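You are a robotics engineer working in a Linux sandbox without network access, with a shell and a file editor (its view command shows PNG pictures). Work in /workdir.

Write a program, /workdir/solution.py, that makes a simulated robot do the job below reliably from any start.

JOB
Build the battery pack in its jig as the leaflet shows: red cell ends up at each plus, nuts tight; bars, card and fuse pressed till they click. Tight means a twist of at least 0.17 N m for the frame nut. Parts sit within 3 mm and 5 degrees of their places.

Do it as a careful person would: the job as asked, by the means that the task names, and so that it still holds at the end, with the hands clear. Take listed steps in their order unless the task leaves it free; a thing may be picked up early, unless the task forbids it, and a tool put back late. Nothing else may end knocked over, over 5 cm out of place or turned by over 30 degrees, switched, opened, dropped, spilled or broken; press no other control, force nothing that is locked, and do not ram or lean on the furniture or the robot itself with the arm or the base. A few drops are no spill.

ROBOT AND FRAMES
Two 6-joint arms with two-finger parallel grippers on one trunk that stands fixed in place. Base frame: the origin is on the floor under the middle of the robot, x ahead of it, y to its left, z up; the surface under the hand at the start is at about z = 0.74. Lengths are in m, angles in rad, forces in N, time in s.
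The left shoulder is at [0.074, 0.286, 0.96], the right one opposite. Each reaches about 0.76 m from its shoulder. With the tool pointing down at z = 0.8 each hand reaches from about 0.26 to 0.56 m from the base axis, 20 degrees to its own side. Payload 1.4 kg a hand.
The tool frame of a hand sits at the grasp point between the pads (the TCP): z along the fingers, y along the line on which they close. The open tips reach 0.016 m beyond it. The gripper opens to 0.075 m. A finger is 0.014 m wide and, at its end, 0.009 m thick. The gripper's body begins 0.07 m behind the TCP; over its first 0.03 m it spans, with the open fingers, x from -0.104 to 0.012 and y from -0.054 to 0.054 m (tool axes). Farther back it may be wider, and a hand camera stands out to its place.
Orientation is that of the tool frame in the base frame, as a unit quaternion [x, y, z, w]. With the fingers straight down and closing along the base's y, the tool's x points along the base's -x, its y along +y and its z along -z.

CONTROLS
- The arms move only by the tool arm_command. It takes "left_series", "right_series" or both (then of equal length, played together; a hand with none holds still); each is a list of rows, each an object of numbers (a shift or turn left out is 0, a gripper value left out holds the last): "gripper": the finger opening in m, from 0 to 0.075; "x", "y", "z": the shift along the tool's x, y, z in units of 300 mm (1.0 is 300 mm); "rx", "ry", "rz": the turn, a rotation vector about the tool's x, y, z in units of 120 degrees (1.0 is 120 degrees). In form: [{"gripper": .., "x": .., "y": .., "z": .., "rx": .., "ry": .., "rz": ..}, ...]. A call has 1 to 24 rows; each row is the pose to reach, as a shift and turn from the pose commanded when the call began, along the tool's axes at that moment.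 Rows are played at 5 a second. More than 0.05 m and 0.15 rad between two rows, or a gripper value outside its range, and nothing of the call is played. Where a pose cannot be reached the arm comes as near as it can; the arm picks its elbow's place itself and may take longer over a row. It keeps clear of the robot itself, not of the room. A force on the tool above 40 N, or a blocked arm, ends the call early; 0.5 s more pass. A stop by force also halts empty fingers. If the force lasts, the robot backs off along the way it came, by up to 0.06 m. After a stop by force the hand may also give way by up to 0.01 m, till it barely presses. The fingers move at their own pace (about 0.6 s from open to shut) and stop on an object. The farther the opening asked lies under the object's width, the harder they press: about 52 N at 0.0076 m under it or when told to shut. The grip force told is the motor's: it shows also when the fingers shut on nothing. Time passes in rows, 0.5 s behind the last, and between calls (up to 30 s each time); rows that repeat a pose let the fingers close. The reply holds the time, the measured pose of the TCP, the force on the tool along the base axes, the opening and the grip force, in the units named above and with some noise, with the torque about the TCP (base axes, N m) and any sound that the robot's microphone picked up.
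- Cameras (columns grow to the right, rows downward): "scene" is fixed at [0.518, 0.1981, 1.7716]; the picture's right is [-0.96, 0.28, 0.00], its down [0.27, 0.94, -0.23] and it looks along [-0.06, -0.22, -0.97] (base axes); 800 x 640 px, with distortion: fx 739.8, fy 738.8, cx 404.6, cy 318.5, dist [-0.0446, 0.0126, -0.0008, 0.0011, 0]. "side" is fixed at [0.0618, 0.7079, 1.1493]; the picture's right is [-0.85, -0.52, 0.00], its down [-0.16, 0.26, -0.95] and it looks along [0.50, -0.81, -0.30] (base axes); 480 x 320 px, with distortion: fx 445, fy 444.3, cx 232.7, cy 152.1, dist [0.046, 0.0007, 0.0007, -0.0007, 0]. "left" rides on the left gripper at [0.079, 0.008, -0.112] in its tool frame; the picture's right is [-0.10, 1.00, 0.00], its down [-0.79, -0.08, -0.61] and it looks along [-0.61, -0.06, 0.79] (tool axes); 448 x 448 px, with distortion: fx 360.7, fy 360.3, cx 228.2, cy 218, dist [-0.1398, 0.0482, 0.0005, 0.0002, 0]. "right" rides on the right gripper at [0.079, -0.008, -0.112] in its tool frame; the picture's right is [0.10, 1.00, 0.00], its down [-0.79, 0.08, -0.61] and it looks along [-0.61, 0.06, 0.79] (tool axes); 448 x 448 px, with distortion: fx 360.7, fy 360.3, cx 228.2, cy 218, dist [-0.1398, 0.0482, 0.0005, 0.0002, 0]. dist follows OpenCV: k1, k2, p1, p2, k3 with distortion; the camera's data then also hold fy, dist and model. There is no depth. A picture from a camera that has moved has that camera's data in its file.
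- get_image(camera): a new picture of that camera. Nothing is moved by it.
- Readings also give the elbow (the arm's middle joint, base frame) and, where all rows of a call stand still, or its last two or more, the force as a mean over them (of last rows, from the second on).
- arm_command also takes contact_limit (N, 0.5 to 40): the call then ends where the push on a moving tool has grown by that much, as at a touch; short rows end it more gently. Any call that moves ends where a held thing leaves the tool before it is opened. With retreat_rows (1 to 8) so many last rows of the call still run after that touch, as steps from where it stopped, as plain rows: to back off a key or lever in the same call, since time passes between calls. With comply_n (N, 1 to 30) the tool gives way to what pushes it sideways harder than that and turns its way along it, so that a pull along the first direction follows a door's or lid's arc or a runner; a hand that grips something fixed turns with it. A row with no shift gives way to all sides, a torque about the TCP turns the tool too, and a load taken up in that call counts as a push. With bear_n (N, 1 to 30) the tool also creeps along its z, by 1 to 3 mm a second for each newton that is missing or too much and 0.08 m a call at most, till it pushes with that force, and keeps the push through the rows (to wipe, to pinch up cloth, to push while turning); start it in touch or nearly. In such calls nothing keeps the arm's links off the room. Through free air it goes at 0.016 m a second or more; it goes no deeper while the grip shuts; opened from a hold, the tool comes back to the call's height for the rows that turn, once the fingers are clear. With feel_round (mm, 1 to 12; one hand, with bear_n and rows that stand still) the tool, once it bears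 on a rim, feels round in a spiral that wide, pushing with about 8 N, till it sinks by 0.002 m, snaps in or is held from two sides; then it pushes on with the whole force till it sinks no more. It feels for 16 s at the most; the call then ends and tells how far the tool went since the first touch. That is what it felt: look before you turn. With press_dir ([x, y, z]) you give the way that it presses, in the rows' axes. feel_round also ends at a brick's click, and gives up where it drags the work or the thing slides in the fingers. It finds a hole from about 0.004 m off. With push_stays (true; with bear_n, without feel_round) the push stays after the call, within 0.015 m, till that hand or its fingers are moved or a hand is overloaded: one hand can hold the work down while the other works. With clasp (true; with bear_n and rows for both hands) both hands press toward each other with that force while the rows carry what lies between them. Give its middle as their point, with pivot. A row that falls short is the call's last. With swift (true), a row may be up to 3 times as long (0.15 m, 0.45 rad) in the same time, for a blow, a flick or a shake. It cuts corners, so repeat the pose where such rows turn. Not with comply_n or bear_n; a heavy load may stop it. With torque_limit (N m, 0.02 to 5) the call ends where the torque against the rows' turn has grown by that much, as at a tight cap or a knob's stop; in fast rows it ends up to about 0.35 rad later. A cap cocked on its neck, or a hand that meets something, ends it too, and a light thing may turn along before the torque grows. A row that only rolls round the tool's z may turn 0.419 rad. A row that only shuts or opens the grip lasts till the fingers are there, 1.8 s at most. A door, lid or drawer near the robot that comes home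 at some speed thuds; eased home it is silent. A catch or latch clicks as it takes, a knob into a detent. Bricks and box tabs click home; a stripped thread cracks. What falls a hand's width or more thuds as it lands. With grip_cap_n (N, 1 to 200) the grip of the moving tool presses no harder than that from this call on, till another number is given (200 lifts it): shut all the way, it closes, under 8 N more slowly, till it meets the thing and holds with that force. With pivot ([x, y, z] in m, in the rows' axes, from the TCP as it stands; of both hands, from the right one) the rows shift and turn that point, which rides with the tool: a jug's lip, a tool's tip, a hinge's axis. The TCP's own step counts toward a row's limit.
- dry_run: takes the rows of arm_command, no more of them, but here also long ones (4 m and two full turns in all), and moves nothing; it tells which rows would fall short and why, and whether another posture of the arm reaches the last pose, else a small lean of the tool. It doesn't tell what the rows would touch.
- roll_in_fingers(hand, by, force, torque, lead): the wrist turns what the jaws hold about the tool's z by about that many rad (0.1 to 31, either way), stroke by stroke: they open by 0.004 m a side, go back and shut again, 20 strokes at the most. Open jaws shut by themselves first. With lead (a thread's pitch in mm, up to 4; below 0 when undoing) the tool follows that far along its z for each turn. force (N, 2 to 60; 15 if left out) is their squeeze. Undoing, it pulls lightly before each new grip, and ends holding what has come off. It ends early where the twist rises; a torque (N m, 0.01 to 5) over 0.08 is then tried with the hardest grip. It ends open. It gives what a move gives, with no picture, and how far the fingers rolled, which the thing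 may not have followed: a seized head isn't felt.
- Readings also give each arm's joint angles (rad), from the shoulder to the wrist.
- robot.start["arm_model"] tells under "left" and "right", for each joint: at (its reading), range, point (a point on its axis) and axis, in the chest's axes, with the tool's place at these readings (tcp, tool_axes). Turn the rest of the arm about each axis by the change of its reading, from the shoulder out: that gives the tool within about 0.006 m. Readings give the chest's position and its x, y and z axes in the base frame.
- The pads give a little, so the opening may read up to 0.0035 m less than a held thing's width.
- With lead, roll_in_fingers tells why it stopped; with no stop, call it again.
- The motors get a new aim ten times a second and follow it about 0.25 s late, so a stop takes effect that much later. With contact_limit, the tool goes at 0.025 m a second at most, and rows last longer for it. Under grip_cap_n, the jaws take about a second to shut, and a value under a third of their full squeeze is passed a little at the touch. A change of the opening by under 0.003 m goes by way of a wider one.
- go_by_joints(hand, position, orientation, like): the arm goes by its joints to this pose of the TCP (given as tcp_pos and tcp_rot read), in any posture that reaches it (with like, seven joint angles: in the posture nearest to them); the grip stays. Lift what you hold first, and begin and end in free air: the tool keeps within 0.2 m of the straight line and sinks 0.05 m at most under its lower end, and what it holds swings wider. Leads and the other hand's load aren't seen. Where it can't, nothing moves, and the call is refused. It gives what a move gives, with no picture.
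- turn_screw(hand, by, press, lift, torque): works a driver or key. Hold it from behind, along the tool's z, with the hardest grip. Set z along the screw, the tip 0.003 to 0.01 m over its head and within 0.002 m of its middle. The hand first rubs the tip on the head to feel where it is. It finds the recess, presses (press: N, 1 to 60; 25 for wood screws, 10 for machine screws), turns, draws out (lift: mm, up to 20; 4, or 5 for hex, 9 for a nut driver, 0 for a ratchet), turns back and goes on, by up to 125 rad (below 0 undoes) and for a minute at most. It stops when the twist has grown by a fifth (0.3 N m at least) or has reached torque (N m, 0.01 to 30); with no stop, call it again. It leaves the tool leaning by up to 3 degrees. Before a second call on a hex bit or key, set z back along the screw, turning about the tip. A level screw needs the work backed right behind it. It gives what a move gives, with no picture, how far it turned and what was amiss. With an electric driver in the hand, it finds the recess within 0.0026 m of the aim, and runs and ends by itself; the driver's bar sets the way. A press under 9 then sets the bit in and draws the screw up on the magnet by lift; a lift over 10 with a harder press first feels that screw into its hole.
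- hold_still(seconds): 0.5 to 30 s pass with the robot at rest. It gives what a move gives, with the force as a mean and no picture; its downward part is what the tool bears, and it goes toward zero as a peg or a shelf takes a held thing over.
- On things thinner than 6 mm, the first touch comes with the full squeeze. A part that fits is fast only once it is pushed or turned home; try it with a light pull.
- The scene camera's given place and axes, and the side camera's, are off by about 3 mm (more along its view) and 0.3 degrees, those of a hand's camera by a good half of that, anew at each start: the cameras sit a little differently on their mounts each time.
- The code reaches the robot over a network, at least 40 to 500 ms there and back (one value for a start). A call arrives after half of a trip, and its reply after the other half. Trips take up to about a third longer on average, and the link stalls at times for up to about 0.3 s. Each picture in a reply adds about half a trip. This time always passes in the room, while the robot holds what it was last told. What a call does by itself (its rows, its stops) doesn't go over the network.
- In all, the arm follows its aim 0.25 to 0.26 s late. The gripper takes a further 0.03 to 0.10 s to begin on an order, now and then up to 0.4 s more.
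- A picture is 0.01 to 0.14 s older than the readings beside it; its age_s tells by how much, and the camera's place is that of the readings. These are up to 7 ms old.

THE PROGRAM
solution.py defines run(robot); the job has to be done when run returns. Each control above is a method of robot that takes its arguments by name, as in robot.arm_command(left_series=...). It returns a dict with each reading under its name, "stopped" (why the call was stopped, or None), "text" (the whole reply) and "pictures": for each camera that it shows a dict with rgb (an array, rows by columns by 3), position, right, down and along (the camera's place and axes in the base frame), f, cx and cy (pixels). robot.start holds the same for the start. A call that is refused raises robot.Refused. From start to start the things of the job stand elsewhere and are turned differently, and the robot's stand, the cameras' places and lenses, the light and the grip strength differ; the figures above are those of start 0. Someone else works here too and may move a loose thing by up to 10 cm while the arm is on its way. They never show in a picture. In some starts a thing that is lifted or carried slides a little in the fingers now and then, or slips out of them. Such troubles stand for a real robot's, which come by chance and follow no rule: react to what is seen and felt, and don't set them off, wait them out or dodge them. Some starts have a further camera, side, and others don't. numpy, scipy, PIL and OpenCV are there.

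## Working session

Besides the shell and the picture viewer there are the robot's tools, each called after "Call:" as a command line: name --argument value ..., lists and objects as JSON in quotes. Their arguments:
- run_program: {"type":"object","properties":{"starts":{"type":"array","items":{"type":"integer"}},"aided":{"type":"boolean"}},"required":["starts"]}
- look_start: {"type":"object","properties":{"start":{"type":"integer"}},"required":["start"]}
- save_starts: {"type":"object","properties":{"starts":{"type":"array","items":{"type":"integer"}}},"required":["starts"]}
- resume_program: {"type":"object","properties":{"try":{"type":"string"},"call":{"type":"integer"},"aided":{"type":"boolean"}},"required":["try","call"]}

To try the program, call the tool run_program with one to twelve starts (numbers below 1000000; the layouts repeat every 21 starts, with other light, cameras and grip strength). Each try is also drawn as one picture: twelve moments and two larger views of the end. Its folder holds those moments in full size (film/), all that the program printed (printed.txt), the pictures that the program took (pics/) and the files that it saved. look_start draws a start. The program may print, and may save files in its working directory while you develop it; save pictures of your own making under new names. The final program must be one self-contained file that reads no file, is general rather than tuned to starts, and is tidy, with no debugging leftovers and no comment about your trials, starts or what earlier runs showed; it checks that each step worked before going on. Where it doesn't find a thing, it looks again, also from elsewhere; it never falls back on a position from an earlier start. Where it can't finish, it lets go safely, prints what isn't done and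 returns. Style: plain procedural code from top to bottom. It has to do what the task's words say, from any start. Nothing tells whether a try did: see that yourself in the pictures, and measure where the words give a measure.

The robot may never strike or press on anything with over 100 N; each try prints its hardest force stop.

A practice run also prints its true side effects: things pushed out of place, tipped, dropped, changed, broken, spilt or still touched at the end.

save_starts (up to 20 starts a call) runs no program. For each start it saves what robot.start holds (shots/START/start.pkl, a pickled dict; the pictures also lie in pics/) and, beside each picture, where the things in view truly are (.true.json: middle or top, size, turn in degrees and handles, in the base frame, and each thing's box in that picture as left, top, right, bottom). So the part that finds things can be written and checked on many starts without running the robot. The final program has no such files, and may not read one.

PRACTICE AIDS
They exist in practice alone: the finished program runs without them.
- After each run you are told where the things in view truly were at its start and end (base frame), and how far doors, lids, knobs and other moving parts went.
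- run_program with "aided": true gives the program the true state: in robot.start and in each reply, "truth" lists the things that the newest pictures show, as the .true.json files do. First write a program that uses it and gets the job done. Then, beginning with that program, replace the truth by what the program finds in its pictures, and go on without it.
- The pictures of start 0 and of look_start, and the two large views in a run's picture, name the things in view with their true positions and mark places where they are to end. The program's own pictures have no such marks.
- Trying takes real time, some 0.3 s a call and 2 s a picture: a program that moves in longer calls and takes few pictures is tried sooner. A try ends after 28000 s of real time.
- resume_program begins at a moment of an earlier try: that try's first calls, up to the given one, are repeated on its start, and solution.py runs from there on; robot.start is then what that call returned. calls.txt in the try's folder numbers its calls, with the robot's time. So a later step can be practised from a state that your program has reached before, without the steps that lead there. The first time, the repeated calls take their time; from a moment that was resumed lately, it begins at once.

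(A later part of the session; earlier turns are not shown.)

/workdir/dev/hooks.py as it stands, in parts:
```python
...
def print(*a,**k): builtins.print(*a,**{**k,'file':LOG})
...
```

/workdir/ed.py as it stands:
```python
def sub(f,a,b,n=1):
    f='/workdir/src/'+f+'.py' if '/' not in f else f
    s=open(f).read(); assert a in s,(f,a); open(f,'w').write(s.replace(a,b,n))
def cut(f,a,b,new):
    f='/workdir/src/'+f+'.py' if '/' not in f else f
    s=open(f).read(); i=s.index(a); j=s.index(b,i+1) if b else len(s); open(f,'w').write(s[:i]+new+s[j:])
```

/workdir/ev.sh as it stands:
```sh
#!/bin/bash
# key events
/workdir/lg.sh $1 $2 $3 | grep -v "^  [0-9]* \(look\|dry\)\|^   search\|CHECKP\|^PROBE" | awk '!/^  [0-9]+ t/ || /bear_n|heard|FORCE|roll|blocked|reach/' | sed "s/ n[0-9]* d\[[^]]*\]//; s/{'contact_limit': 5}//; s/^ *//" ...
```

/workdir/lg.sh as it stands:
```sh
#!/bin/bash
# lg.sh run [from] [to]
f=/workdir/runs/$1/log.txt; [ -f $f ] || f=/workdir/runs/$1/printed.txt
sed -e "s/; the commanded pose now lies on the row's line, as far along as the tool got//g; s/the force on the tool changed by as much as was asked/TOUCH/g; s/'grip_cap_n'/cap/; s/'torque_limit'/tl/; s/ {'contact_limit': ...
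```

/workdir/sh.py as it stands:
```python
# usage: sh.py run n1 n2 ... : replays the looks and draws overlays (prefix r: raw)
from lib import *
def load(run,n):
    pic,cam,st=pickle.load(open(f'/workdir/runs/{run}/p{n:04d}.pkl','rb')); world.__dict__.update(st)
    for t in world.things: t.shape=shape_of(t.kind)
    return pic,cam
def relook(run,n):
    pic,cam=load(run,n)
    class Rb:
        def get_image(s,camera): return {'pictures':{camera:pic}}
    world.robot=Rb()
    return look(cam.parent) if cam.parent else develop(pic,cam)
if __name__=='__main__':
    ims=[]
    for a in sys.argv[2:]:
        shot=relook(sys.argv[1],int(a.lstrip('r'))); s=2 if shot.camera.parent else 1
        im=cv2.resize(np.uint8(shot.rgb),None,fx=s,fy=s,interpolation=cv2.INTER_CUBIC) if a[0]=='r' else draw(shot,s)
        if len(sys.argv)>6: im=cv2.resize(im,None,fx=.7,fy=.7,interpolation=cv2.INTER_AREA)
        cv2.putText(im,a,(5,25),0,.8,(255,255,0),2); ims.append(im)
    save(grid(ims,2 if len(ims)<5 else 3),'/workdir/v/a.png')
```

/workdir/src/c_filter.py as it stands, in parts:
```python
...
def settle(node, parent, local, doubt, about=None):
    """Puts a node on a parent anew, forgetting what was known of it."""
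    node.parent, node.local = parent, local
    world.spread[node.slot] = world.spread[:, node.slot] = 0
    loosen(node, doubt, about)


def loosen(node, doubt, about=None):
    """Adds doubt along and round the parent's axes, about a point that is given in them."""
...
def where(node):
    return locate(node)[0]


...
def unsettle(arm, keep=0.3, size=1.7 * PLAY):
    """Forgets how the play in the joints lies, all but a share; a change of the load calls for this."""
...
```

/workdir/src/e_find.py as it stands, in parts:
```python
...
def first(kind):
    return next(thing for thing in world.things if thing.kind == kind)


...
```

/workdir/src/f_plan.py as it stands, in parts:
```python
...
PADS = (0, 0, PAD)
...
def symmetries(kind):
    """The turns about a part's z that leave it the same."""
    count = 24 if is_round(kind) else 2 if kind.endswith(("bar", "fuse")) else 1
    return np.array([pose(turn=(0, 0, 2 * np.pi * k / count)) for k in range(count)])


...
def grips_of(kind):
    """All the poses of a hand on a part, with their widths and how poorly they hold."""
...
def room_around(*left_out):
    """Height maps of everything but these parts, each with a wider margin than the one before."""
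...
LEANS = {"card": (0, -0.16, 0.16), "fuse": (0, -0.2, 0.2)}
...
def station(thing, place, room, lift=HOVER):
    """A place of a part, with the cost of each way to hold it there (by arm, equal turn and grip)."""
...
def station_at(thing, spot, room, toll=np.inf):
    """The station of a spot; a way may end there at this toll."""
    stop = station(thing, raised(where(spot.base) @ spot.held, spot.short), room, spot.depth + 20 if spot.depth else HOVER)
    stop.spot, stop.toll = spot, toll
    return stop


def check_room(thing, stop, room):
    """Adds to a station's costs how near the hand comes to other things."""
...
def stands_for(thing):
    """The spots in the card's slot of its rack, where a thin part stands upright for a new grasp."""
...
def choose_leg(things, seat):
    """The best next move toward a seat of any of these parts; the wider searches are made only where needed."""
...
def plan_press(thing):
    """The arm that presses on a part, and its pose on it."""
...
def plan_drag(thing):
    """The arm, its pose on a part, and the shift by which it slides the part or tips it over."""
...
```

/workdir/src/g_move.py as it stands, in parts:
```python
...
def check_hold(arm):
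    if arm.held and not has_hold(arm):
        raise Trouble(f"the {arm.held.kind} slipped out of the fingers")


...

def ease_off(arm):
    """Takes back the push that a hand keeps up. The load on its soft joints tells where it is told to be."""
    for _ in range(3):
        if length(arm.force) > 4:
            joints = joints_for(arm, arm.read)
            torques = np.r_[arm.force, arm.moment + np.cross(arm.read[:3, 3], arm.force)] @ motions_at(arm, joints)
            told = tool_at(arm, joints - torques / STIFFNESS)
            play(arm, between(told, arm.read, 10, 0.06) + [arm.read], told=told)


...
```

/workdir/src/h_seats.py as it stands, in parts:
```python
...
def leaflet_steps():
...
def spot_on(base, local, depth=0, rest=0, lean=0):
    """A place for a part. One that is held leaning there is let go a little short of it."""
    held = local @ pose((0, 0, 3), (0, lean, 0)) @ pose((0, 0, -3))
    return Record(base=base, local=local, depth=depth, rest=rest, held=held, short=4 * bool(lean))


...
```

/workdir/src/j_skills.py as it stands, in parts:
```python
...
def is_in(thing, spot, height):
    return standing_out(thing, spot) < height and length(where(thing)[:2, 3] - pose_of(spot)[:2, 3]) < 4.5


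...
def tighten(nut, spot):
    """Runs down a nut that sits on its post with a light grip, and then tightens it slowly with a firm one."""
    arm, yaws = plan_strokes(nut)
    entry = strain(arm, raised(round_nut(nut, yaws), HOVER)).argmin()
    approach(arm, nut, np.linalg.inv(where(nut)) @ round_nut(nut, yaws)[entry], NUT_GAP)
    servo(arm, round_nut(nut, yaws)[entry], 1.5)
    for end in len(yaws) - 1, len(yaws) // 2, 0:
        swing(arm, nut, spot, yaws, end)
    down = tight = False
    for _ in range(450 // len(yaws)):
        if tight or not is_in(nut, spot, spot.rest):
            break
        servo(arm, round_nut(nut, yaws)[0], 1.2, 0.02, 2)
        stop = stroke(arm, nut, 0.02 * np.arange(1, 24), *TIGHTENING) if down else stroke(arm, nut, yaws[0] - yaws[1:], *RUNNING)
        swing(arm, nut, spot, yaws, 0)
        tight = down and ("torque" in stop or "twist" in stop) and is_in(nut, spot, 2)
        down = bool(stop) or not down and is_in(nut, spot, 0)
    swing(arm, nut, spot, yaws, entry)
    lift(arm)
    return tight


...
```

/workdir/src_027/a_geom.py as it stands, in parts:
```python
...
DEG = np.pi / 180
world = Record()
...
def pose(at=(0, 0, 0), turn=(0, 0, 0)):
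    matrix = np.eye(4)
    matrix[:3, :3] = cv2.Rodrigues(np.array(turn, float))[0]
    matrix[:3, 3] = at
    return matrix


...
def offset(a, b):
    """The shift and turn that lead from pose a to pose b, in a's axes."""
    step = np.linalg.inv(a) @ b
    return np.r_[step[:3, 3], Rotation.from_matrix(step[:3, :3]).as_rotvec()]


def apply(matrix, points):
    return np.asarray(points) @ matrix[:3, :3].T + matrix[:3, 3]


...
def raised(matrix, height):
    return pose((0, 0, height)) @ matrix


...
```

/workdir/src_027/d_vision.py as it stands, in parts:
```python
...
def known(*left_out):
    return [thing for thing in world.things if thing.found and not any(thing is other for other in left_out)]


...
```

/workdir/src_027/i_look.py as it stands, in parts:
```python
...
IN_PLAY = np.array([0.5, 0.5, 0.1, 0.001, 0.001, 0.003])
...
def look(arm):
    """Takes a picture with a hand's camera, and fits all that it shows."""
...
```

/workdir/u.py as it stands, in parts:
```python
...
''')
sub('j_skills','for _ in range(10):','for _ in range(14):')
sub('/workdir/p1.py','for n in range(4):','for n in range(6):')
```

```bash
cd /workdir; cat > e9.py <<'E'
from ed import *
sub('j_skills','''and is_in(nut, spot, 2)''','''and is_in(nut, spot, 3)''')
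sub('j_skills','''        if tight or not is_in(nut, spot, spot.rest):''','''        if tight or nut.misses:''')
sub('g_move','''    ease_off(arm)
    unsettle(arm)
    check_hold(arm)''','''    ease_off(arm)
    unsettle(arm)
    loosen(first("holder"), 2 * IN_PLAY)
    check_hold(arm)''')
E
PYTHONPATH=. python e9.py; cat > q3.py <<'E'
from sh import *
for run,ns in (('024_start112',(401,405,410,415,420,426,437,447,467,477)),):
    for n in ns:
        pic,cam=load(run,n); arm=cam.parent
        class Rb:
            def get_image(s,camera): return {'pictures':{camera:pic}}
        world.robot=Rb()
        seat=world.seats[10]; nut=seat.part; spot=seat.spot; b=where(arm); h=spot.base.local
        loosen(spot.base, 3 * IN_PLAY)
        height = np.clip(nut.local[2, 3] - spot.local[2, 3], 0, spot.rest)
        settle(nut, spot.base, raised(spot.local, height), [0.3, 0.3, 0.8, 0.005, 0.005, 0])
        look(arm)
        print(n,nut.seen,nut.local[:3,3]-spot.local[:3,3],'holder',offset(h,spot.base.local)*[1,1,1,57,57,57],'hand',offset(b,where(arm))[:3])
E
OMP_NUM_THREADS=1 python q3.py; ./ev.sh 024_start122 | awk '/SEAT blue/{p=1} p' | head -30;  ./lg.sh 024_start122 | awk '/SEAT blue/{p=1} p' | head -24 | cut -c1-200
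```

```text
401 True [ 0.3  -0.05  5.58] holder [ 0.81  0.35  0.06 -0.06  0.12  0.24] hand [ 0.07  0.05 -0.07]
405 True [ 0.25 -0.07  5.43] holder [ 1.82  0.56  0.04 -0.01  0.14 -0.19] hand [ 0.15  0.02 -0.2 ]
410 True [ 0.33 -0.01  4.32] holder [ 1.64  0.32  0.06 -0.03  0.13 -0.33] hand [-0.45 -0.14 -0.14]
415 True [0.34 0.06 3.28] holder [ 1.71  0.57  0.08 -0.01  0.14 -0.3 ] hand [-0.1  -0.14 -0.43]
420 True [0.29 0.52 3.2 ] holder [ 1.67 -0.18  0.11  0.    0.14 -0.23] hand [ 0.29  0.12 -0.37]
426 True [0.45 0.23 2.12] holder [ 1.81  0.88  0.04 -0.01  0.19 -0.26] hand [ 0.76  0.16 -0.69]
437 True [0.39 0.24 1.8 ] holder [ 1.98  1.19 -0.   -0.03  0.17 -0.23] hand [ 0.62  0.09 -1.32]
447 True [0.39 0.17 1.54] holder [ 2.03  1.21 -0.07 -0.05  0.19 -0.2 ] hand [ 0.61  0.05 -1.9 ]
467 True [0.25 0.09 0.79] holder [ 2.16  1.25 -0.16 -0.1   0.19 -0.26] hand [ 0.21  0.16 -2.22]
477 True [0.1  0.07 0.35] holder [ 2.35  1.17 -0.22 -0.14  0.13 -0.25] hand [ 0.99  0.19 -2.68]
SEAT blue 43 real 1951
DRAG yellow bar right [585.0 -222.0 742.2] shift [21.3 127.9 0] z [ 0.49  0.09 -0.87] x [-0.85 -0.15 -0.5 ]
634 t1162 r got[20.6 111.5 -16.1] F[-5.5 -4.0 5.1] gap0.1 {'bear_n': 6} 
hold 58, plus 40, plus 36, plus 41, plus 35, minu 83, minu 70, minu 33, minu 63, fram 44, nut 247, nut 273, blue 43 real 1990
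SEAT blue 43 real 1951
DRAG yellow bar right [585.0 -222.0 742.2] shift [21.3 127.9 0] z [ 0.49  0.09 -0.87] x [-0.85 -0.15 -0.5 ]
  627 t1147 l n22 d[-174.7 523.1 110.0] got[-173.6 522.8 110.3] F[1.7 2.1 1.8] gap21.8  
  628 t1151 r n16 d[388.4 300.6 -167.9] got[387.6 300.2 -167.7] F[-4.3 -0.5 0.5] gap0.1  
  629 look r hand [0.6 0.8 -0.5 0 0 0.1] yellow bar 0.93/0.77[0.1 0.5 0 0 0 -1.0]
  630 t1153 r n4 d[1.4 -0.6 -20.2] got[1.5 0.8 -20.6] F[-4.2 -0.8 0] gap0.1  
  631 look r hand [0.2 0 -0.1 0 0 0.2] 
  632 t1155 r n3 d[0.2 -1.1 -16.7] got[0.4 -1.9 -15.6] F[-1.0 0.7 0.5] gap0.1  
  633 t1157 r n7 d[-0.1 0 -8.1] got[4.2 0.5 -3.2] F[2.5 0.2 1.5] gap0.1 TOUCH TOUCH
  634 t1162 r n24 d[22.0 129.1 2.2] got[20.6 111.5 -16.1] F[-5.5 -4.0 5.1] gap0.1 {'bear_n': 6} 
  635 t1164 r n3 d[-10.3 -11.1 -1.1] got[-0.5 0.1 0.5] F[4.5 0.1 4.9] gap0.1  
  636 t1165 r n4 d[18.5 2.3 13.2] got[7.3 4.3 3.5] F[1.6 -0.5 -0.9] gap0.1  
  637 t1166 r n3 d[0.1 -0.3 24.8] got[1.7 -0.1 23.8] F[0.7 -0.4 -1.3] gap0.1  
  638 look r hand [1.0 -1.6 1.3 0 0.1 0.2] yellow bar!! 0.18/0.09
hold 58, plus 40, plus 36, plus 41, plus 35, minu 83, minu 70, minu 33, minu 63, fram 44, nut 247, nut 273, blue 43 real 1990
```

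```bash
cd /workdir; cat > p1.py <<'E'
from lib import *
pit=lambda M:round(np.arctan2(-M[2,0],-M[2,2])/DEG)
yaw=lambda M:round(np.arctan2(M[0,1],M[1,1])/-DEG)
only=os.environ.get('ONLY')
for k in map(int,sys.argv[1:]):
    world.__dict__.update(pickle.load(open(f'v/w{k}.pkl','rb'))); world.seats=leaflet_steps()
    for a in world.arms: a.failures=[]
    done=[]; out=[]; t0=time.time()
    for s in world.seats:
        c=[t for t in known(*done) if t.kind==s.kind]
        if not c: out.append(s.kind+' MISSING'); continue
        t=c[0]
        for n in range(7 if not only or s.kind in only else 0):
            p=choose_leg(c,s)
            if p:
                t=p.thing; H=where(p.spot.base)@p.spot.held@p.grip
                if p.cost>6 or p.spot.short or only: out.append(f"{s.kind} {''.join('LR'[l[1]] for l in p.legs)} {p.cost:.0f} w{p.width:.0f} p{pit(where(t)@p.grip)}/{pit(H)} y{yaw(H)} {p.spot.base.kind[:6]}{' lean%.0f'%(offset(p.spot.local,p.spot.held)[4]*57) if p.spot.short else ''}")
                settle(t,p.spot.base,p.spot.local,np.zeros(6))
                if p.spot.base.kind==s.base:
                    if p.spot.short:
                        try: a,tool=plan_press(t); M=where(t)@tool; out.append(f'thumb {a.name} p{pit(M)} y{yaw(M)}')
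                        except Trouble as e: out.append(str(e))
                    break
                continue
            try: arm,tool,shift=plan_drag(t)
            except Trouble as e: out.append(str(e)); break
            M=where(t)@tool; out.append(f'DRAG {s.kind} {where(t)[:2,3].round()} a{np.arctan2(where(t)[1,1],where(t)[0,1])/DEG:.0f} {arm.name} {shift[:2].round()} p{pit(M)} y{yaw(M)}'); t.local=pose(shift)@t.local
        done.append(t); settle(t,first(s.base),s.local,np.zeros(6))
    print(k,where(first('jig'))[:2,3].round(),f'{time.time()-t0:.0f}s',' | '.join(out),flush=True)
E
(OMP_NUM_THREADS=1 python p1.py 0 1 2 3 4 5 6 7 8 9 > v/o1.txt 2>&1 &  OMP_NUM_THREADS=1 python p1.py 14 10 11 12 13 15 16 17 18 19 > v/o2.txt 2>&1; wait); cat v/o1.txt v/o2.txt
```

```text
0 [420. -64.] 15s DRAG frame [639. 116.] a90 left [-128.  -21.] p30 y-20 | fuse R 11 w29 p-5/74 y0 holder lean11 | thumb left p-20 y-170
1 [366.  25.] 12s red bar LL 23 w40 p-15/-15 y-90 node | fuse RR 20 w29 p35/35 y-60 node | fuse R 8 w29 p-25/65 y0 holder
2 [384.  65.] 6s frame L 7 w30 p30/30 y-90 holder | card R 9 w60 p44/45 y0 holder | fuse R 10 w29 p50/-40 y-180 holder
3 [374. -49.] 8s card R 9 w60 p58/60 y0 holder | fuse RL 24 w29 p45/45 y30 node | fuse L 9 w29 p50/-40 y-180 holder
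4 [367. -15.] 17s frame R 9 w30 p45/45 y90 holder | card RRL 38 w60 p64/-25 y-75 node | card RL 19 w60 p15/15 y90 node | card L 8 w60 p-25/65 y0 holder | fuse RL 19 w29 p40/40 y60 node | fuse L 8 w29 p-25/65 y0 holder
5 [384. -83.] 8s frame LR 12 w30 p25/25 y60 node | yellow bar R 9 w16 p55/55 y90 holder | card R 8 w60 p44/45 y0 holder | fuse R 13 w29 p-15/64 y0 holder lean11 | thumb left p-20 y-170
6 [ 365. -108.] 16s DRAG frame [607. -29.] a90 left [-107.   64.] p40 y-30 | blue bar RR 11 w40 p25/25 y60 node | card R 8 w60 p44/45 y0 holder | fuse RR 27 w29 p0/0 y-60 node | fuse R 13 w29 p-25/65 y0 holder
7 [358. -38.] 12s frame L 6 w30 p45/45 y-90 holder | DRAG fuse [ 408. -136.] a106 right [   0. -108.] p10 y0 | fuse RR 18 w29 p15/15 y75 node | fuse R 9 w29 p-25/65 y0 holder
8 [ 320. -134.] 11s card R 10 w6 p10/10 y90 holder lean-9 | thumb left p0 y-180 | fuse R 24 w29 p-20/59 y0 card r lean11 | the fuse cannot be reached
9 [375.  52.] 8s card R 6 w60 p59/60 y0 holder | fuse RR 20 w29 p20/20 y90 node | fuse R 10 w29 p-25/65 y0 holder
14 [ 321. -120.] 28s frame RL 12 w30 p30/30 y0 node | nut LR 7 w23 p10/10 y-75 node | the card cannot be reached | fuse RR 34 w29 p0/0 y75 node | fuse R 23 w29 p-25/54 y0 card r lean11 | the fuse cannot be reached
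10 [367. -26.] 11s card R 10 w60 p43/45 y0 holder | fuse RL 22 w29 p20/20 y45 node | fuse L 12 w29 p-10/69 y0 holder lean11 | thumb left p60 y-20
11 [366. -45.] 12s frame L 12 w30 p45/45 y-90 holder | card R 9 w60 p43/45 y0 holder | fuse RR 21 w29 p10/10 y90 node | fuse R 11 w29 p50/-40 y180 holder
12 [ 433. -129.] 8s frame L 9 w30 p50/50 y-90 holder | red bar RR 11 w40 p30/30 y45 node | fuse R 12 w29 p-5/73 y0 holder lean11 | thumb left p-20 y-170
13 [ 374. -117.] 9s blue bar RR 11 w40 p35/35 y45 node | card MISSING | fuse RR 22 w29 p15/15 y-75 node | fuse R 8 w29 p-25/65 y0 holder
15 [421.  24.] 8s DRAG frame [612. 181.] a89 left [-128.    0.] p30 y-40 | fuse RR 16 w29 p0/0 y90 node | fuse R 7 w29 p-25/65 y1 holder
16 [372.  74.] 8s red bar L 8 w16 p25/25 y-91 holder | card R 6 w60 p58/60 y-1 holder | fuse LR 21 w29 p10/10 y-60 node | fuse R 11 w29 p-25/65 y-1 holder
17 [364.  35.] 24s DRAG yellow bar [ 578. -240.] a-90 right [ 21. 128.] p30 y10 | DRAG yellow bar [ 600. -112.] a-90 right [  0. 128.] p40 y30 | DRAG yellow bar [600.  16.] a-90 left [-85. 106.] p40 y-40 | card R 6 w60 p43/45 y0 holder | fuse RR 20 w29 p0/0 y-75 node | fuse R 10 w29 p-25/54 y0 holder lean11 | thumb right p-20 y170
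18 [415. -47.] 8s nut LR 8 w23 p10/10 y30 node | fuse RR 19 w29 p35/35 y60 node | fuse R 7 w29 p-25/65 y0 holder
19 [373. -79.] 8s card R 8 w60 p59/60 y0 holder | fuse RL 20 w29 p0/0 y-75 node | fuse L 11 w29 p50/-40 y-180 holder
```

```bash
cd /workdir; cat > p8.py <<'E'
from lib import *
pit=lambda M:round(np.arctan2(-M[2,0],-M[2,2])/DEG)
yaw=lambda M:round(np.arctan2(M[0,1],M[1,1])/-DEG)
for k in map(int,sys.argv[1:]):
    world.__dict__.update(pickle.load(open(f'v/w{k}.pkl','rb'))); world.seats=leaflet_steps()
    for a in world.arms: a.failures=[]
    done=[]
    for s in world.seats:
        t=[t for t in known(*done) if t.kind==s.kind][0]
        if s.kind in LEANS:
            t.grips,room=grips_of(t.kind),room_around(t)
            if s.kind=='fuse': settle(t,first('card rack'),stands_for(t)[0].local,np.zeros(6))
            for name,st in [('start',station(t,where(t),room))]+[(l,station_at(t,spot_on(first('holder'),s.local,s.depth,s.rest,l),room)) for l in (-.16,-.2,-.24,-.28)]:
                c0=st.costs.copy(); check_room(t,st,room); d={}
                for a,tu,g in zip(*np.nonzero(np.isfinite(c0))):
                    M=st.place@symmetries(t.kind)[tu]@t.grips.tools[g]
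                    if t.grips.widths[g]<10 and pit(M) in (0,10,20,40): d.setdefault(('LR'[a],yaw(M),round(apply(t.grips.tools[g],PADS)[2])),[]).append(f'p{pit(M)}:{c0[a,tu,g]:.1f}+{st.costs[a,tu,g]-c0[a,tu,g]:.1f}')
                print(k,s.kind,name,d)
        done.append(t); settle(t,first(s.base),s.local,np.zeros(6))
E
OMP_NUM_THREADS=1 python p8.py 14 | sed "s/'//g" | cut -c1-700
```

```text
14 card start {(R, 90, 34): [p0:0.5+0.0, p20:1.2+0.0, p10:0.7+0.0], (R, 90, 37): [p0:0.5+0.0, p20:1.3+0.0, p10:0.7+0.0], (R, -90, 34): [p0:0.4+0.0, p40:1.1+0.0, p20:0.2+0.0, p10:0.2+0.0], (R, -90, 37): [p0:0.4+0.0, p40:1.1+0.0, p20:0.2+0.0, p10:0.2+0.0]}
14 card -0.16 {(L, -89, 34): [p40:1.1+inf, p20:0.5+inf, p10:1.7+inf], (L, -89, 37): [p40:1.1+inf, p20:0.5+inf, p10:1.8+inf], (R, 91, 34): [p0:0.1+inf, p40:1.3+inf, p20:0.2+inf, p10:0.1+inf], (R, 91, 37): [p0:0.1+inf, p40:1.3+inf, p20:0.2+inf, p10:0.1+inf], (R, -89, 34): [p0:3.0+inf], (R, -89, 37): [p0:3.0+inf]}
14 card -0.2 {(L, -89, 34): [p40:1.0+inf, p20:0.4+inf, p10:1.3+inf], (L, -89, 37): [p40:1.0+inf, p20:0.4+inf, p10:1.4+4.0], (R, 91, 34): [p0:0.2+inf, p40:1.3+inf, p20:0.3+inf, p10:0.1+inf], (R, 91, 37): [p0:0.2+4.0, p40:1.3+inf, p20:0.3+inf, p10:0.1+inf], (R, -89, 34): [p0:3.2+inf], (R, -89, 37): [p0:3.2+4.0]}
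14 card -0.24 {(L, -89, 34): [p40:1.0+inf, p20:0.4+4.0, p10:1.1+4.0], (L, -89, 37): [p40:1.0+inf, p20:0.4+4.0, p10:1.1+0.7], (R, 91, 34): [p0:0.2+4.0, p40:1.5+inf, p20:0.3+4.0, p10:0.1+4.0], (R, 91, 37): [p0:0.2+0.7, p40:1.5+inf, p20:0.3+4.0, p10:0.1+4.0], (R, -89, 34): [p0:3.5+4.0], (R, -89, 37): [p0:3.5+0.7]}
14 card -0.28 {(L, -89, 34): [p40:1.0+4.0, p20:0.3+0.7, p10:0.9+0.7], (L, -89, 37): [p40:1.0+4.0, p20:0.3+0.7, p10:0.9+0.7], (R, 91, 34): [p0:0.2+0.7, p40:1.6+4.0, p20:0.4+0.7, p10:0.1+0.7], (R, 91, 37): [p0:0.2+0.7, p40:1.6+4.0, p20:0.4+0.7, p10:0.1+0.7]}
14 fuse start {(R, -90, 26): [p0:0.3+0.0, p40:1.1+0.0, p20:0.2+0.0, p10:0.1+0.0], (R, -90, 29): [p0:0.3+0.0, p40:1.1+0.0, p20:0.2+0.0, p10:0.1+0.0], (R, 90, 26): [p0:0.5+0.0, p20:1.3+0.0, p10:0.7+0.0], (R, 90, 29): [p0:0.5+0.0, p20:1.3+0.0, p10:0.7+0.0]}
14 fuse -0.16 {(L, -89, 26): [p0:0.6+inf, p40:1.0+inf, p20:0.2+inf, p10:0.1+inf], (L, -89, 29): [p0:0.6+inf, p40:1.0+inf, p20:0.2+inf, p10:0.2+inf], (R, 91, 26): [p0:0.1+inf, p40:1.2+inf, p20:0.2+inf, p10:0.0+inf], (R, 91, 29): [p0:0.1+inf, p40:1.2+inf, p20:0.2+inf, p10:0.0+inf]}
14 fuse -0.2 {(L, -89, 26): [p0:0.5+inf, p40:1.0+inf, p20:0.2+inf, p10:0.1+inf], (L, -89, 29): [p0:0.5+inf, p40:1.0+inf, p20:0.2+inf, p10:0.1+inf], (R, 91, 26): [p0:0.1+inf, p40:1.2+inf, p20:0.2+inf, p10:0.0+inf], (R, 91, 29): [p0:0.1+inf, p40:1.2+inf, p20:0.2+inf, p10:0.0+inf]}
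14 fuse -0.24 {(L, -89, 26): [p0:0.4+inf, p40:1.0+inf, p20:0.2+inf, p10:0.1+inf], (L, -89, 29): [p0:0.5+inf, p40:1.0+inf, p20:0.2+inf, p10:0.1+inf], (R, 91, 26): [p0:0.1+inf, p40:1.3+inf, p20:0.2+inf, p10:0.0+inf], (R, 91, 29): [p0:0.1+inf, p40:1.3+inf, p20:0.2+inf, p10:0.0+inf]}
14 fuse -0.28 {(L, -89, 26): [p0:0.4+4.0, p40:1.0+inf, p20:0.2+inf, p10:0.1+inf], (L, -89, 29): [p0:0.4+4.0, p40:1.0+inf, p20:0.2+inf, p10:0.1+4.0], (R, 91, 26): [p0:0.1+4.0, p40:1.3+inf, p20:0.2+4.0, p10:0.0+4.0], (R, 91, 29): [p0:0.1+4.0, p40:1.3+inf, p20:0.2+4.0, p10:0.0+0.7]}
```

```bash
cd /workdir && ls && wc -l src/*.py dev/*.py && df -h . | tail -1 && free -m
```

```text
ba0.py
ba1.py
ba2.py
bb0.py
bb1.py
bb2.py
build.py
c1.py
collect.py
cp.py
crop.py
crop2.py
cs.py
cs2.py
cs3.py
d1.py
d2.py
d3.py
d4.py
d5.py
d6.py
d7.py
d8.py
d9.py
dd.py
dev
e1.py
e2.py
e3.py
e4.py
e5.py
e6.py
e7.py
e8.py
e9.py
ed.py
ev.sh
ex.py
fit.py
g1.py
g2.py
g3.py
k1.py
k2.py
k3.py
k4.py
kin.py
lg.sh
lib.py
mod.py
p1.py
p2.py
p3.py
p4.py
p5.py
p6.py
p7.py
p8.py
pics
q.py
q2.py
q3.py
q4.py
q5.py
rk.py
runs
s1.py
s2.py
sh.py
shots
solution.py
src
src_014
src_015
src_016
src_019
src_021
src_022
src_024
src_027
st.py
start0
t1.py
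t2.py
t3.py
t4.py
t5.py
t6.py
t7.py
t8.py
u.py
v
    79 src/a_geom.py
   155 src/b_parts.py
   200 src/c_filter.py
    13 src/col.py
   278 src/d_vision.py
   282 src/e_find.py
   342 src/f_plan.py
   189 src/g_move.py
    29 src/h_seats.py
   143 src/i_look.py
   325 src/j_skills.py
    20 dev/comp.py
    26 dev/dry.py
    24 dev/guard.py
   105 dev/hooks.py
    23 dev/nuts.py
    45 dev/peck.py
    35 dev/probe.py
    19 dev/run1.py
    33 dev/servo.py
    44 dev/short.py
    19 dev/side.py
  2428 total
/dev/vda        252G   21G   61G  25% /
               total        used        free      shared  buff/cache   available
Mem:            3991         359        3386          13         485        3632
Swap:              0           0           0
```

```bash
cd /workdir && cat src/a_geom.py src/col.py src/b_parts.py
```

```text
"""Builds the battery pack in its jig, step by step as the leaflet shows.

Every part has a small edge-and-colour model. One Kalman filter holds the poses of the parts
together with the errors of the arms and cameras, and each picture updates it. A planner picks
the hand and the grasp for each part, by way of the table where one grasp will not do.
Lengths are in mm and angles in rad, unless a name says otherwise.
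"""
from functools import cache
from types import SimpleNamespace as Record

import cv2
import numpy as np
from scipy.spatial.transform import Rotation

cv2.setNumThreads(1)
DEG = np.pi / 180
world = Record()


class Trouble(Exception):
    """A step did not work out."""


# ---------------------------------------------------------------- poses

def pose(at=(0, 0, 0), turn=(0, 0, 0)):
    matrix = np.eye(4)
    matrix[:3, :3] = cv2.Rodrigues(np.array(turn, float))[0]
    matrix[:3, 3] = at
    return matrix


def pose_of_axes(axes, at):
    u, _, vt = np.linalg.svd(np.transpose(axes))
    matrix = pose(at)
    matrix[:3, :3] = u @ vt
    return matrix


def moved(matrix, step):
    return matrix @ pose(step[:3], step[3:])


def offset(a, b):
    """The shift and turn that lead from pose a to pose b, in a's axes."""
    step = np.linalg.inv(a) @ b
    return np.r_[step[:3, 3], Rotation.from_matrix(step[:3, :3]).as_rotvec()]


def apply(matrix, points):
    return np.asarray(points) @ matrix[:3, :3].T + matrix[:3, 3]


def adjoint(matrix):
    """Turns a small motion given in this frame into one given in the outer frame."""
    turn = matrix[:3, :3]
    return np.block([[turn, np.cross(matrix[:3, 3], turn.T).T], [np.zeros((3, 3)), turn]])


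def raised(matrix, height):
    return pose((0, 0, height)) @ matrix


def pointing_down(at, yaw=0.0, pitch=0.0):
    return pose(at, (0, 0, yaw)) @ pose(turn=(0, np.pi - pitch, 0))


def length(vectors):
    return np.linalg.norm(vectors, axis=-1)


def lattice(*axes):
    return np.stack(np.meshgrid(*axes, indexing="ij"), -1).reshape(-1, len(axes))


def evenly(low, high, step):
    count = max(1, round((high - low) / step))
    return low + (np.arange(count) + 0.5) * (high - low) / count


# For each colour: the line of tints that it takes on in shade, sheen and reflections, the
# width of that line, and how well it fits a spot that the light has washed out.
COLOURS = {"wood": ([(0.12, 0.2), (0.4, 0.52)], 0.08, 0.3),
           "grey": ([(0, -0.03), (0, -0.15)], 0.07, 0.3),
           "green": ([(-1.05, -0.03), (-0.37, 0.07), (-0.05, 0.3)], 0.11, 0),
           "red": ([(0.37, 0.17), (1.35, 0.62)], 0.13, 0),
           "yellow": ([(0.08, 0.4), (0.35, 0.95)], 0.11, 0.5),
           "blue": ([(-0.15, -0.4), (-0.36, -1)], 0.14, 0),
           "orange": ([(0.14, 0.18), (0.75, 0.85)], 0.1, 0.6),
           "brass": ([(0.12, 0.45), (0.32, 0.68)], 0.1, 0.5),
           "silver": ([(-0.06, 0.02), (0.02, -0.1), (0.07, -0.27), (0.08, 0.08)], 0.07, 1)}
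TABLE_RGB = np.float32([108, 125, 118])

# ---------------------------------------------------------------- the parts
# A part is made of boxes and upright rods; x is its depth, y its length, z = 0 its underside.
# Very thin ones are prints and hole rims.

def box(x, y, z, colour=None):
    low, high = np.array([np.sort(s) if np.ndim(s) else (-s, s) for s in (x, y, z)], float).T
    return Record(low=low, high=high, colour=colour, round=False)


def rod(x, y, radius, z, colour=None):
    solid = box((x - radius, x + radius), (y - radius, y + radius), z, colour)
    solid.round = True
    return solid


def skin(level):
    return level - 0.1, level + 0.1


def screws(x, y, level):
    return [rod(a * x, b * y, 2.6, skin(level + 0.6)) for a in BOTH for b in BOTH]


def bar(pegs, colour):
    half = 11.2 * pegs - 2.55
    return [box(7.9, half, (5.85, 16.4), colour), box(7.9, half, (3.85, 5.85)),
            *[rod(0, y, 3.3, (0, 3.85)) for y in evenly(-11.2 * pegs, 11.2 * pegs, 22.4)]]


def cell(band, *top):
    return [rod(0, 0, 9, (0, 64.8), "green"), rod(0, 0, 9.05, band, "red"), *top]


BOTH = (-1, 1)
ROW = 13
POCKETS = [78.4 - 22.4 * i for i in range(8)]
POSTS = (108, -108)
RACK_HOLES = [(a * 27.8, y) for a in BOTH for y in (-75, -25, 25, 75)]
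STRIPES = (((47, 88), "red"), (43, "yellow"), ((-88, -47), "blue"))
SOLIDS = {
    "jig": [box(44.7, 144.6, (0, 11), "wood"), *screws(39.5, 139.3, 11)]
    + [box(37.8, (b * 123.7, b * 131.5), (11, 18), "wood") for b in BOTH]
    + [box((a * 29.4, a * 37.8), (b * 85.5, b * 123.7), (11, 18), "wood") for a in BOTH for b in BOTH],
    "cell rack": [box(50, 100.1, (0, 21.7), "wood"), *screws(44, 94, 21.7)]
    + [rod(x, y, 10.3, skin(21.7)) for x, y in RACK_HOLES],
    "card rack": [box(50, 40, (0, 16.9), "wood"), *screws(44, 34, 16.9), box((-26.9, -23.1), 31.8, skin(16.9))]
    + [box((27.5, 31.1), (b * 3.3, b * 12.8), skin(16.9)) for b in BOTH],
    "holder": [box(28.1, 122, (0, 17.7), "grey"), box((-21, -17.3), (-65.6, -4.3), skin(17.7))]
    + [box((-20.8, -17.6), (y - 4, y + 4), skin(17.7)) for y in (42.1, 58.1)]
    + [rod(ROW, y, 9.5, skin(17.7)) for y in POCKETS]
    + [rod(ROW, y, 6.45, (17.7, 61), "grey") for y in POSTS]
    + [rod(ROW, y, 2.9, (61, 88)) for y in POSTS],
    "frame": [box(15.15, 121.9, (0, 12.3), "grey")]
    + [rod(0, y, 4.8, skin(12.3)) for y in POCKETS] + [rod(0, y, 3.8, skin(12.3)) for y in POSTS]
    + [box((a * 10.85, a * 15.25), y, skin(12.3), colour) for a in BOTH for y, colour in STRIPES]
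    + [box(skin(a * 15.15), y, (0, 12.3), colour) for a in BOTH for y, colour in STRIPES],
    "plus cell": cell((58.1, 63.1), rod(0, 0, 8, skin(64.8), "red"), rod(0, 0, 3.5, skin(64.9))),
    "minus cell": cell((1.7, 6.7), rod(0, 0, 7.55, skin(64.8), "silver")),
    "nut": [rod(0, 0, 11.75, (5.9, 15.7), "brass"), rod(0, 0, 6.8, (0, 5.9)), rod(0, 0, 3.8, skin(15.7))],
    "blue bar": bar(2, "blue"),
    "yellow bar": bar(4, "yellow"),
    "red bar": bar(2, "red"),
    "card": [box(0.8, 30.15, (0, 38.3), "green"), box((0.8, 3.35), 27.8, (16.5, 37.4)),
             box(skin(-0.8), 26.4, (0, 9.1))]
    + [box((-3, -0.8), (y - 3.95, y + 3.95), (19.3, 29)) for y in (-20.2, -8.1, 8.1, 20.2)],
    "fuse": [box(3.85, 14.5, (11, 30.6), "orange")]
    + [box(0.45, (b * 4.7, b * 11.5), (0, 11), "silver") for b in BOTH],
}


def is_round(kind):
    return kind.endswith(("cell", "nut"))


def is_print(solid):
    return min(solid.high - solid.low) < 0.5


def outline_of(solid):
    """The corners of a solid's cross-section."""
    middle, half = (solid.high + solid.low)[:2] / 2, (solid.high - solid.low)[:2] / 2
    if not solid.round:
        return middle + half * np.array([(-1, -1), (1, -1), (1, 1), (-1, 1)])
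    angles = np.arange(24) * np.pi / 12
    return middle + 1.005 * half * np.c_[np.cos(angles), np.sin(angles)]


def is_inside(solid, points, margin):
    away = np.abs(points - (solid.high + solid.low) / 2) / ((solid.high - solid.low) / 2 + margin)
    return (away.max(1) < 1) & ((length(away[:, :2]) < 1) | (not solid.round))


def edges_of(solid, step):
    """Rows of point, direction times length, the two face normals, and 1 if it is only a contour."""
    rows, up = [], np.array([0, 0, 1.0])
    size = solid.high - solid.low
    ring = np.c_[outline_of(solid), np.zeros(24 if solid.round else 4)]
    sides = np.roll(ring, -1, 0) - ring
    normals = np.cross(sides, up) / length(sides)[:, None]

    def line(start, along, face, other, contour=0):
        parts = evenly(0, 1, step / length(along))
        rows.extend(np.r_[start + part * along, along / len(parts), face, other, contour] for part in parts)

    for i, (corner, side) in enumerate(zip(ring, sides)):
        if length(side) > 1 or solid.round:
            line(corner + solid.high[2] * up, side, up, normals[i])
            if size[2] > 1:
                line(corner + solid.low[2] * up, side, -up, normals[i])
        if size[2] > 1:
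            line(corner + solid.low[2] * up, size[2] * up, normals[i - 1], normals[i], solid.round)
    return np.array(rows)


def faces_of(solid, step):
    """Rows of point and normal, spread over the surface."""
    rows = []
    for axis in (2,) if solid.round else (0, 1, 2):
        for sign, level in ((-1, solid.low[axis]), (1, solid.high[axis])):
            spans = [[level] if k == axis else evenly(solid.low[k], solid.high[k], step) for k in range(3)]
            rows += [np.r_[point, sign * np.eye(3)[axis]] for point in lattice(*spans)]
    if solid.round and not is_print(solid):
        ring = outline_of(solid)[::2]
        normals = (ring - ring.mean(0)) / length(ring - ring.mean(0))[:, None]
        rows += [np.r_[point, z, normal, 0] for point, normal in zip(0.99 * ring + 0.01 * ring.mean(0), normals)
                 for z in evenly(solid.low[2], solid.high[2], step)]
    rows = np.array(rows)
    return rows[is_inside(solid, rows[:, :3], 0.01)]


@cache
def shape_of(kind):
    solids = SOLIDS[kind]
    corners = [np.array([(*xy, z) for xy in outline_of(s) for z in (s.low[2], s.high[2])]) for s in solids]
    low, high = np.vstack(corners).min(0), np.vstack(corners).max(0)
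    step = 2 if length(high - low) < 100 else 3.5
    edges, probes, colours = [], [], []
    for solid in solids:
        lines, faces = edges_of(solid, step), faces_of(solid, step)
        for other in solids:
            if other is not solid:
                margin = 1.5 * (is_print(other) and not is_print(solid))
                faces = faces[~is_inside(other, faces[:, :3] + 0.05 * faces[:, 3:], margin)]
                covered = is_inside(other, lines[:, :3] + 0.3 * (lines[:, 6:9] - lines[:, 9:12]), 0) & (lines[:, 12] == 0)
                lines[covered, 6:9] = lines[covered, 9:12]
        edges.append(lines)
        if solid.colour:
            probes.append(faces)
            colours += [list(COLOURS).index(solid.colour)] * len(faces)
    return Record(edges=np.vstack(edges), probes=np.vstack(probes), colours=np.array(colours),
                  solids=[s for s in solids if not is_print(s)],
                  corners=[c for c, s in zip(corners, solids) if not is_print(s)],
                  middle=(low + high) / 2, radius=length(high - low) / 2)
```

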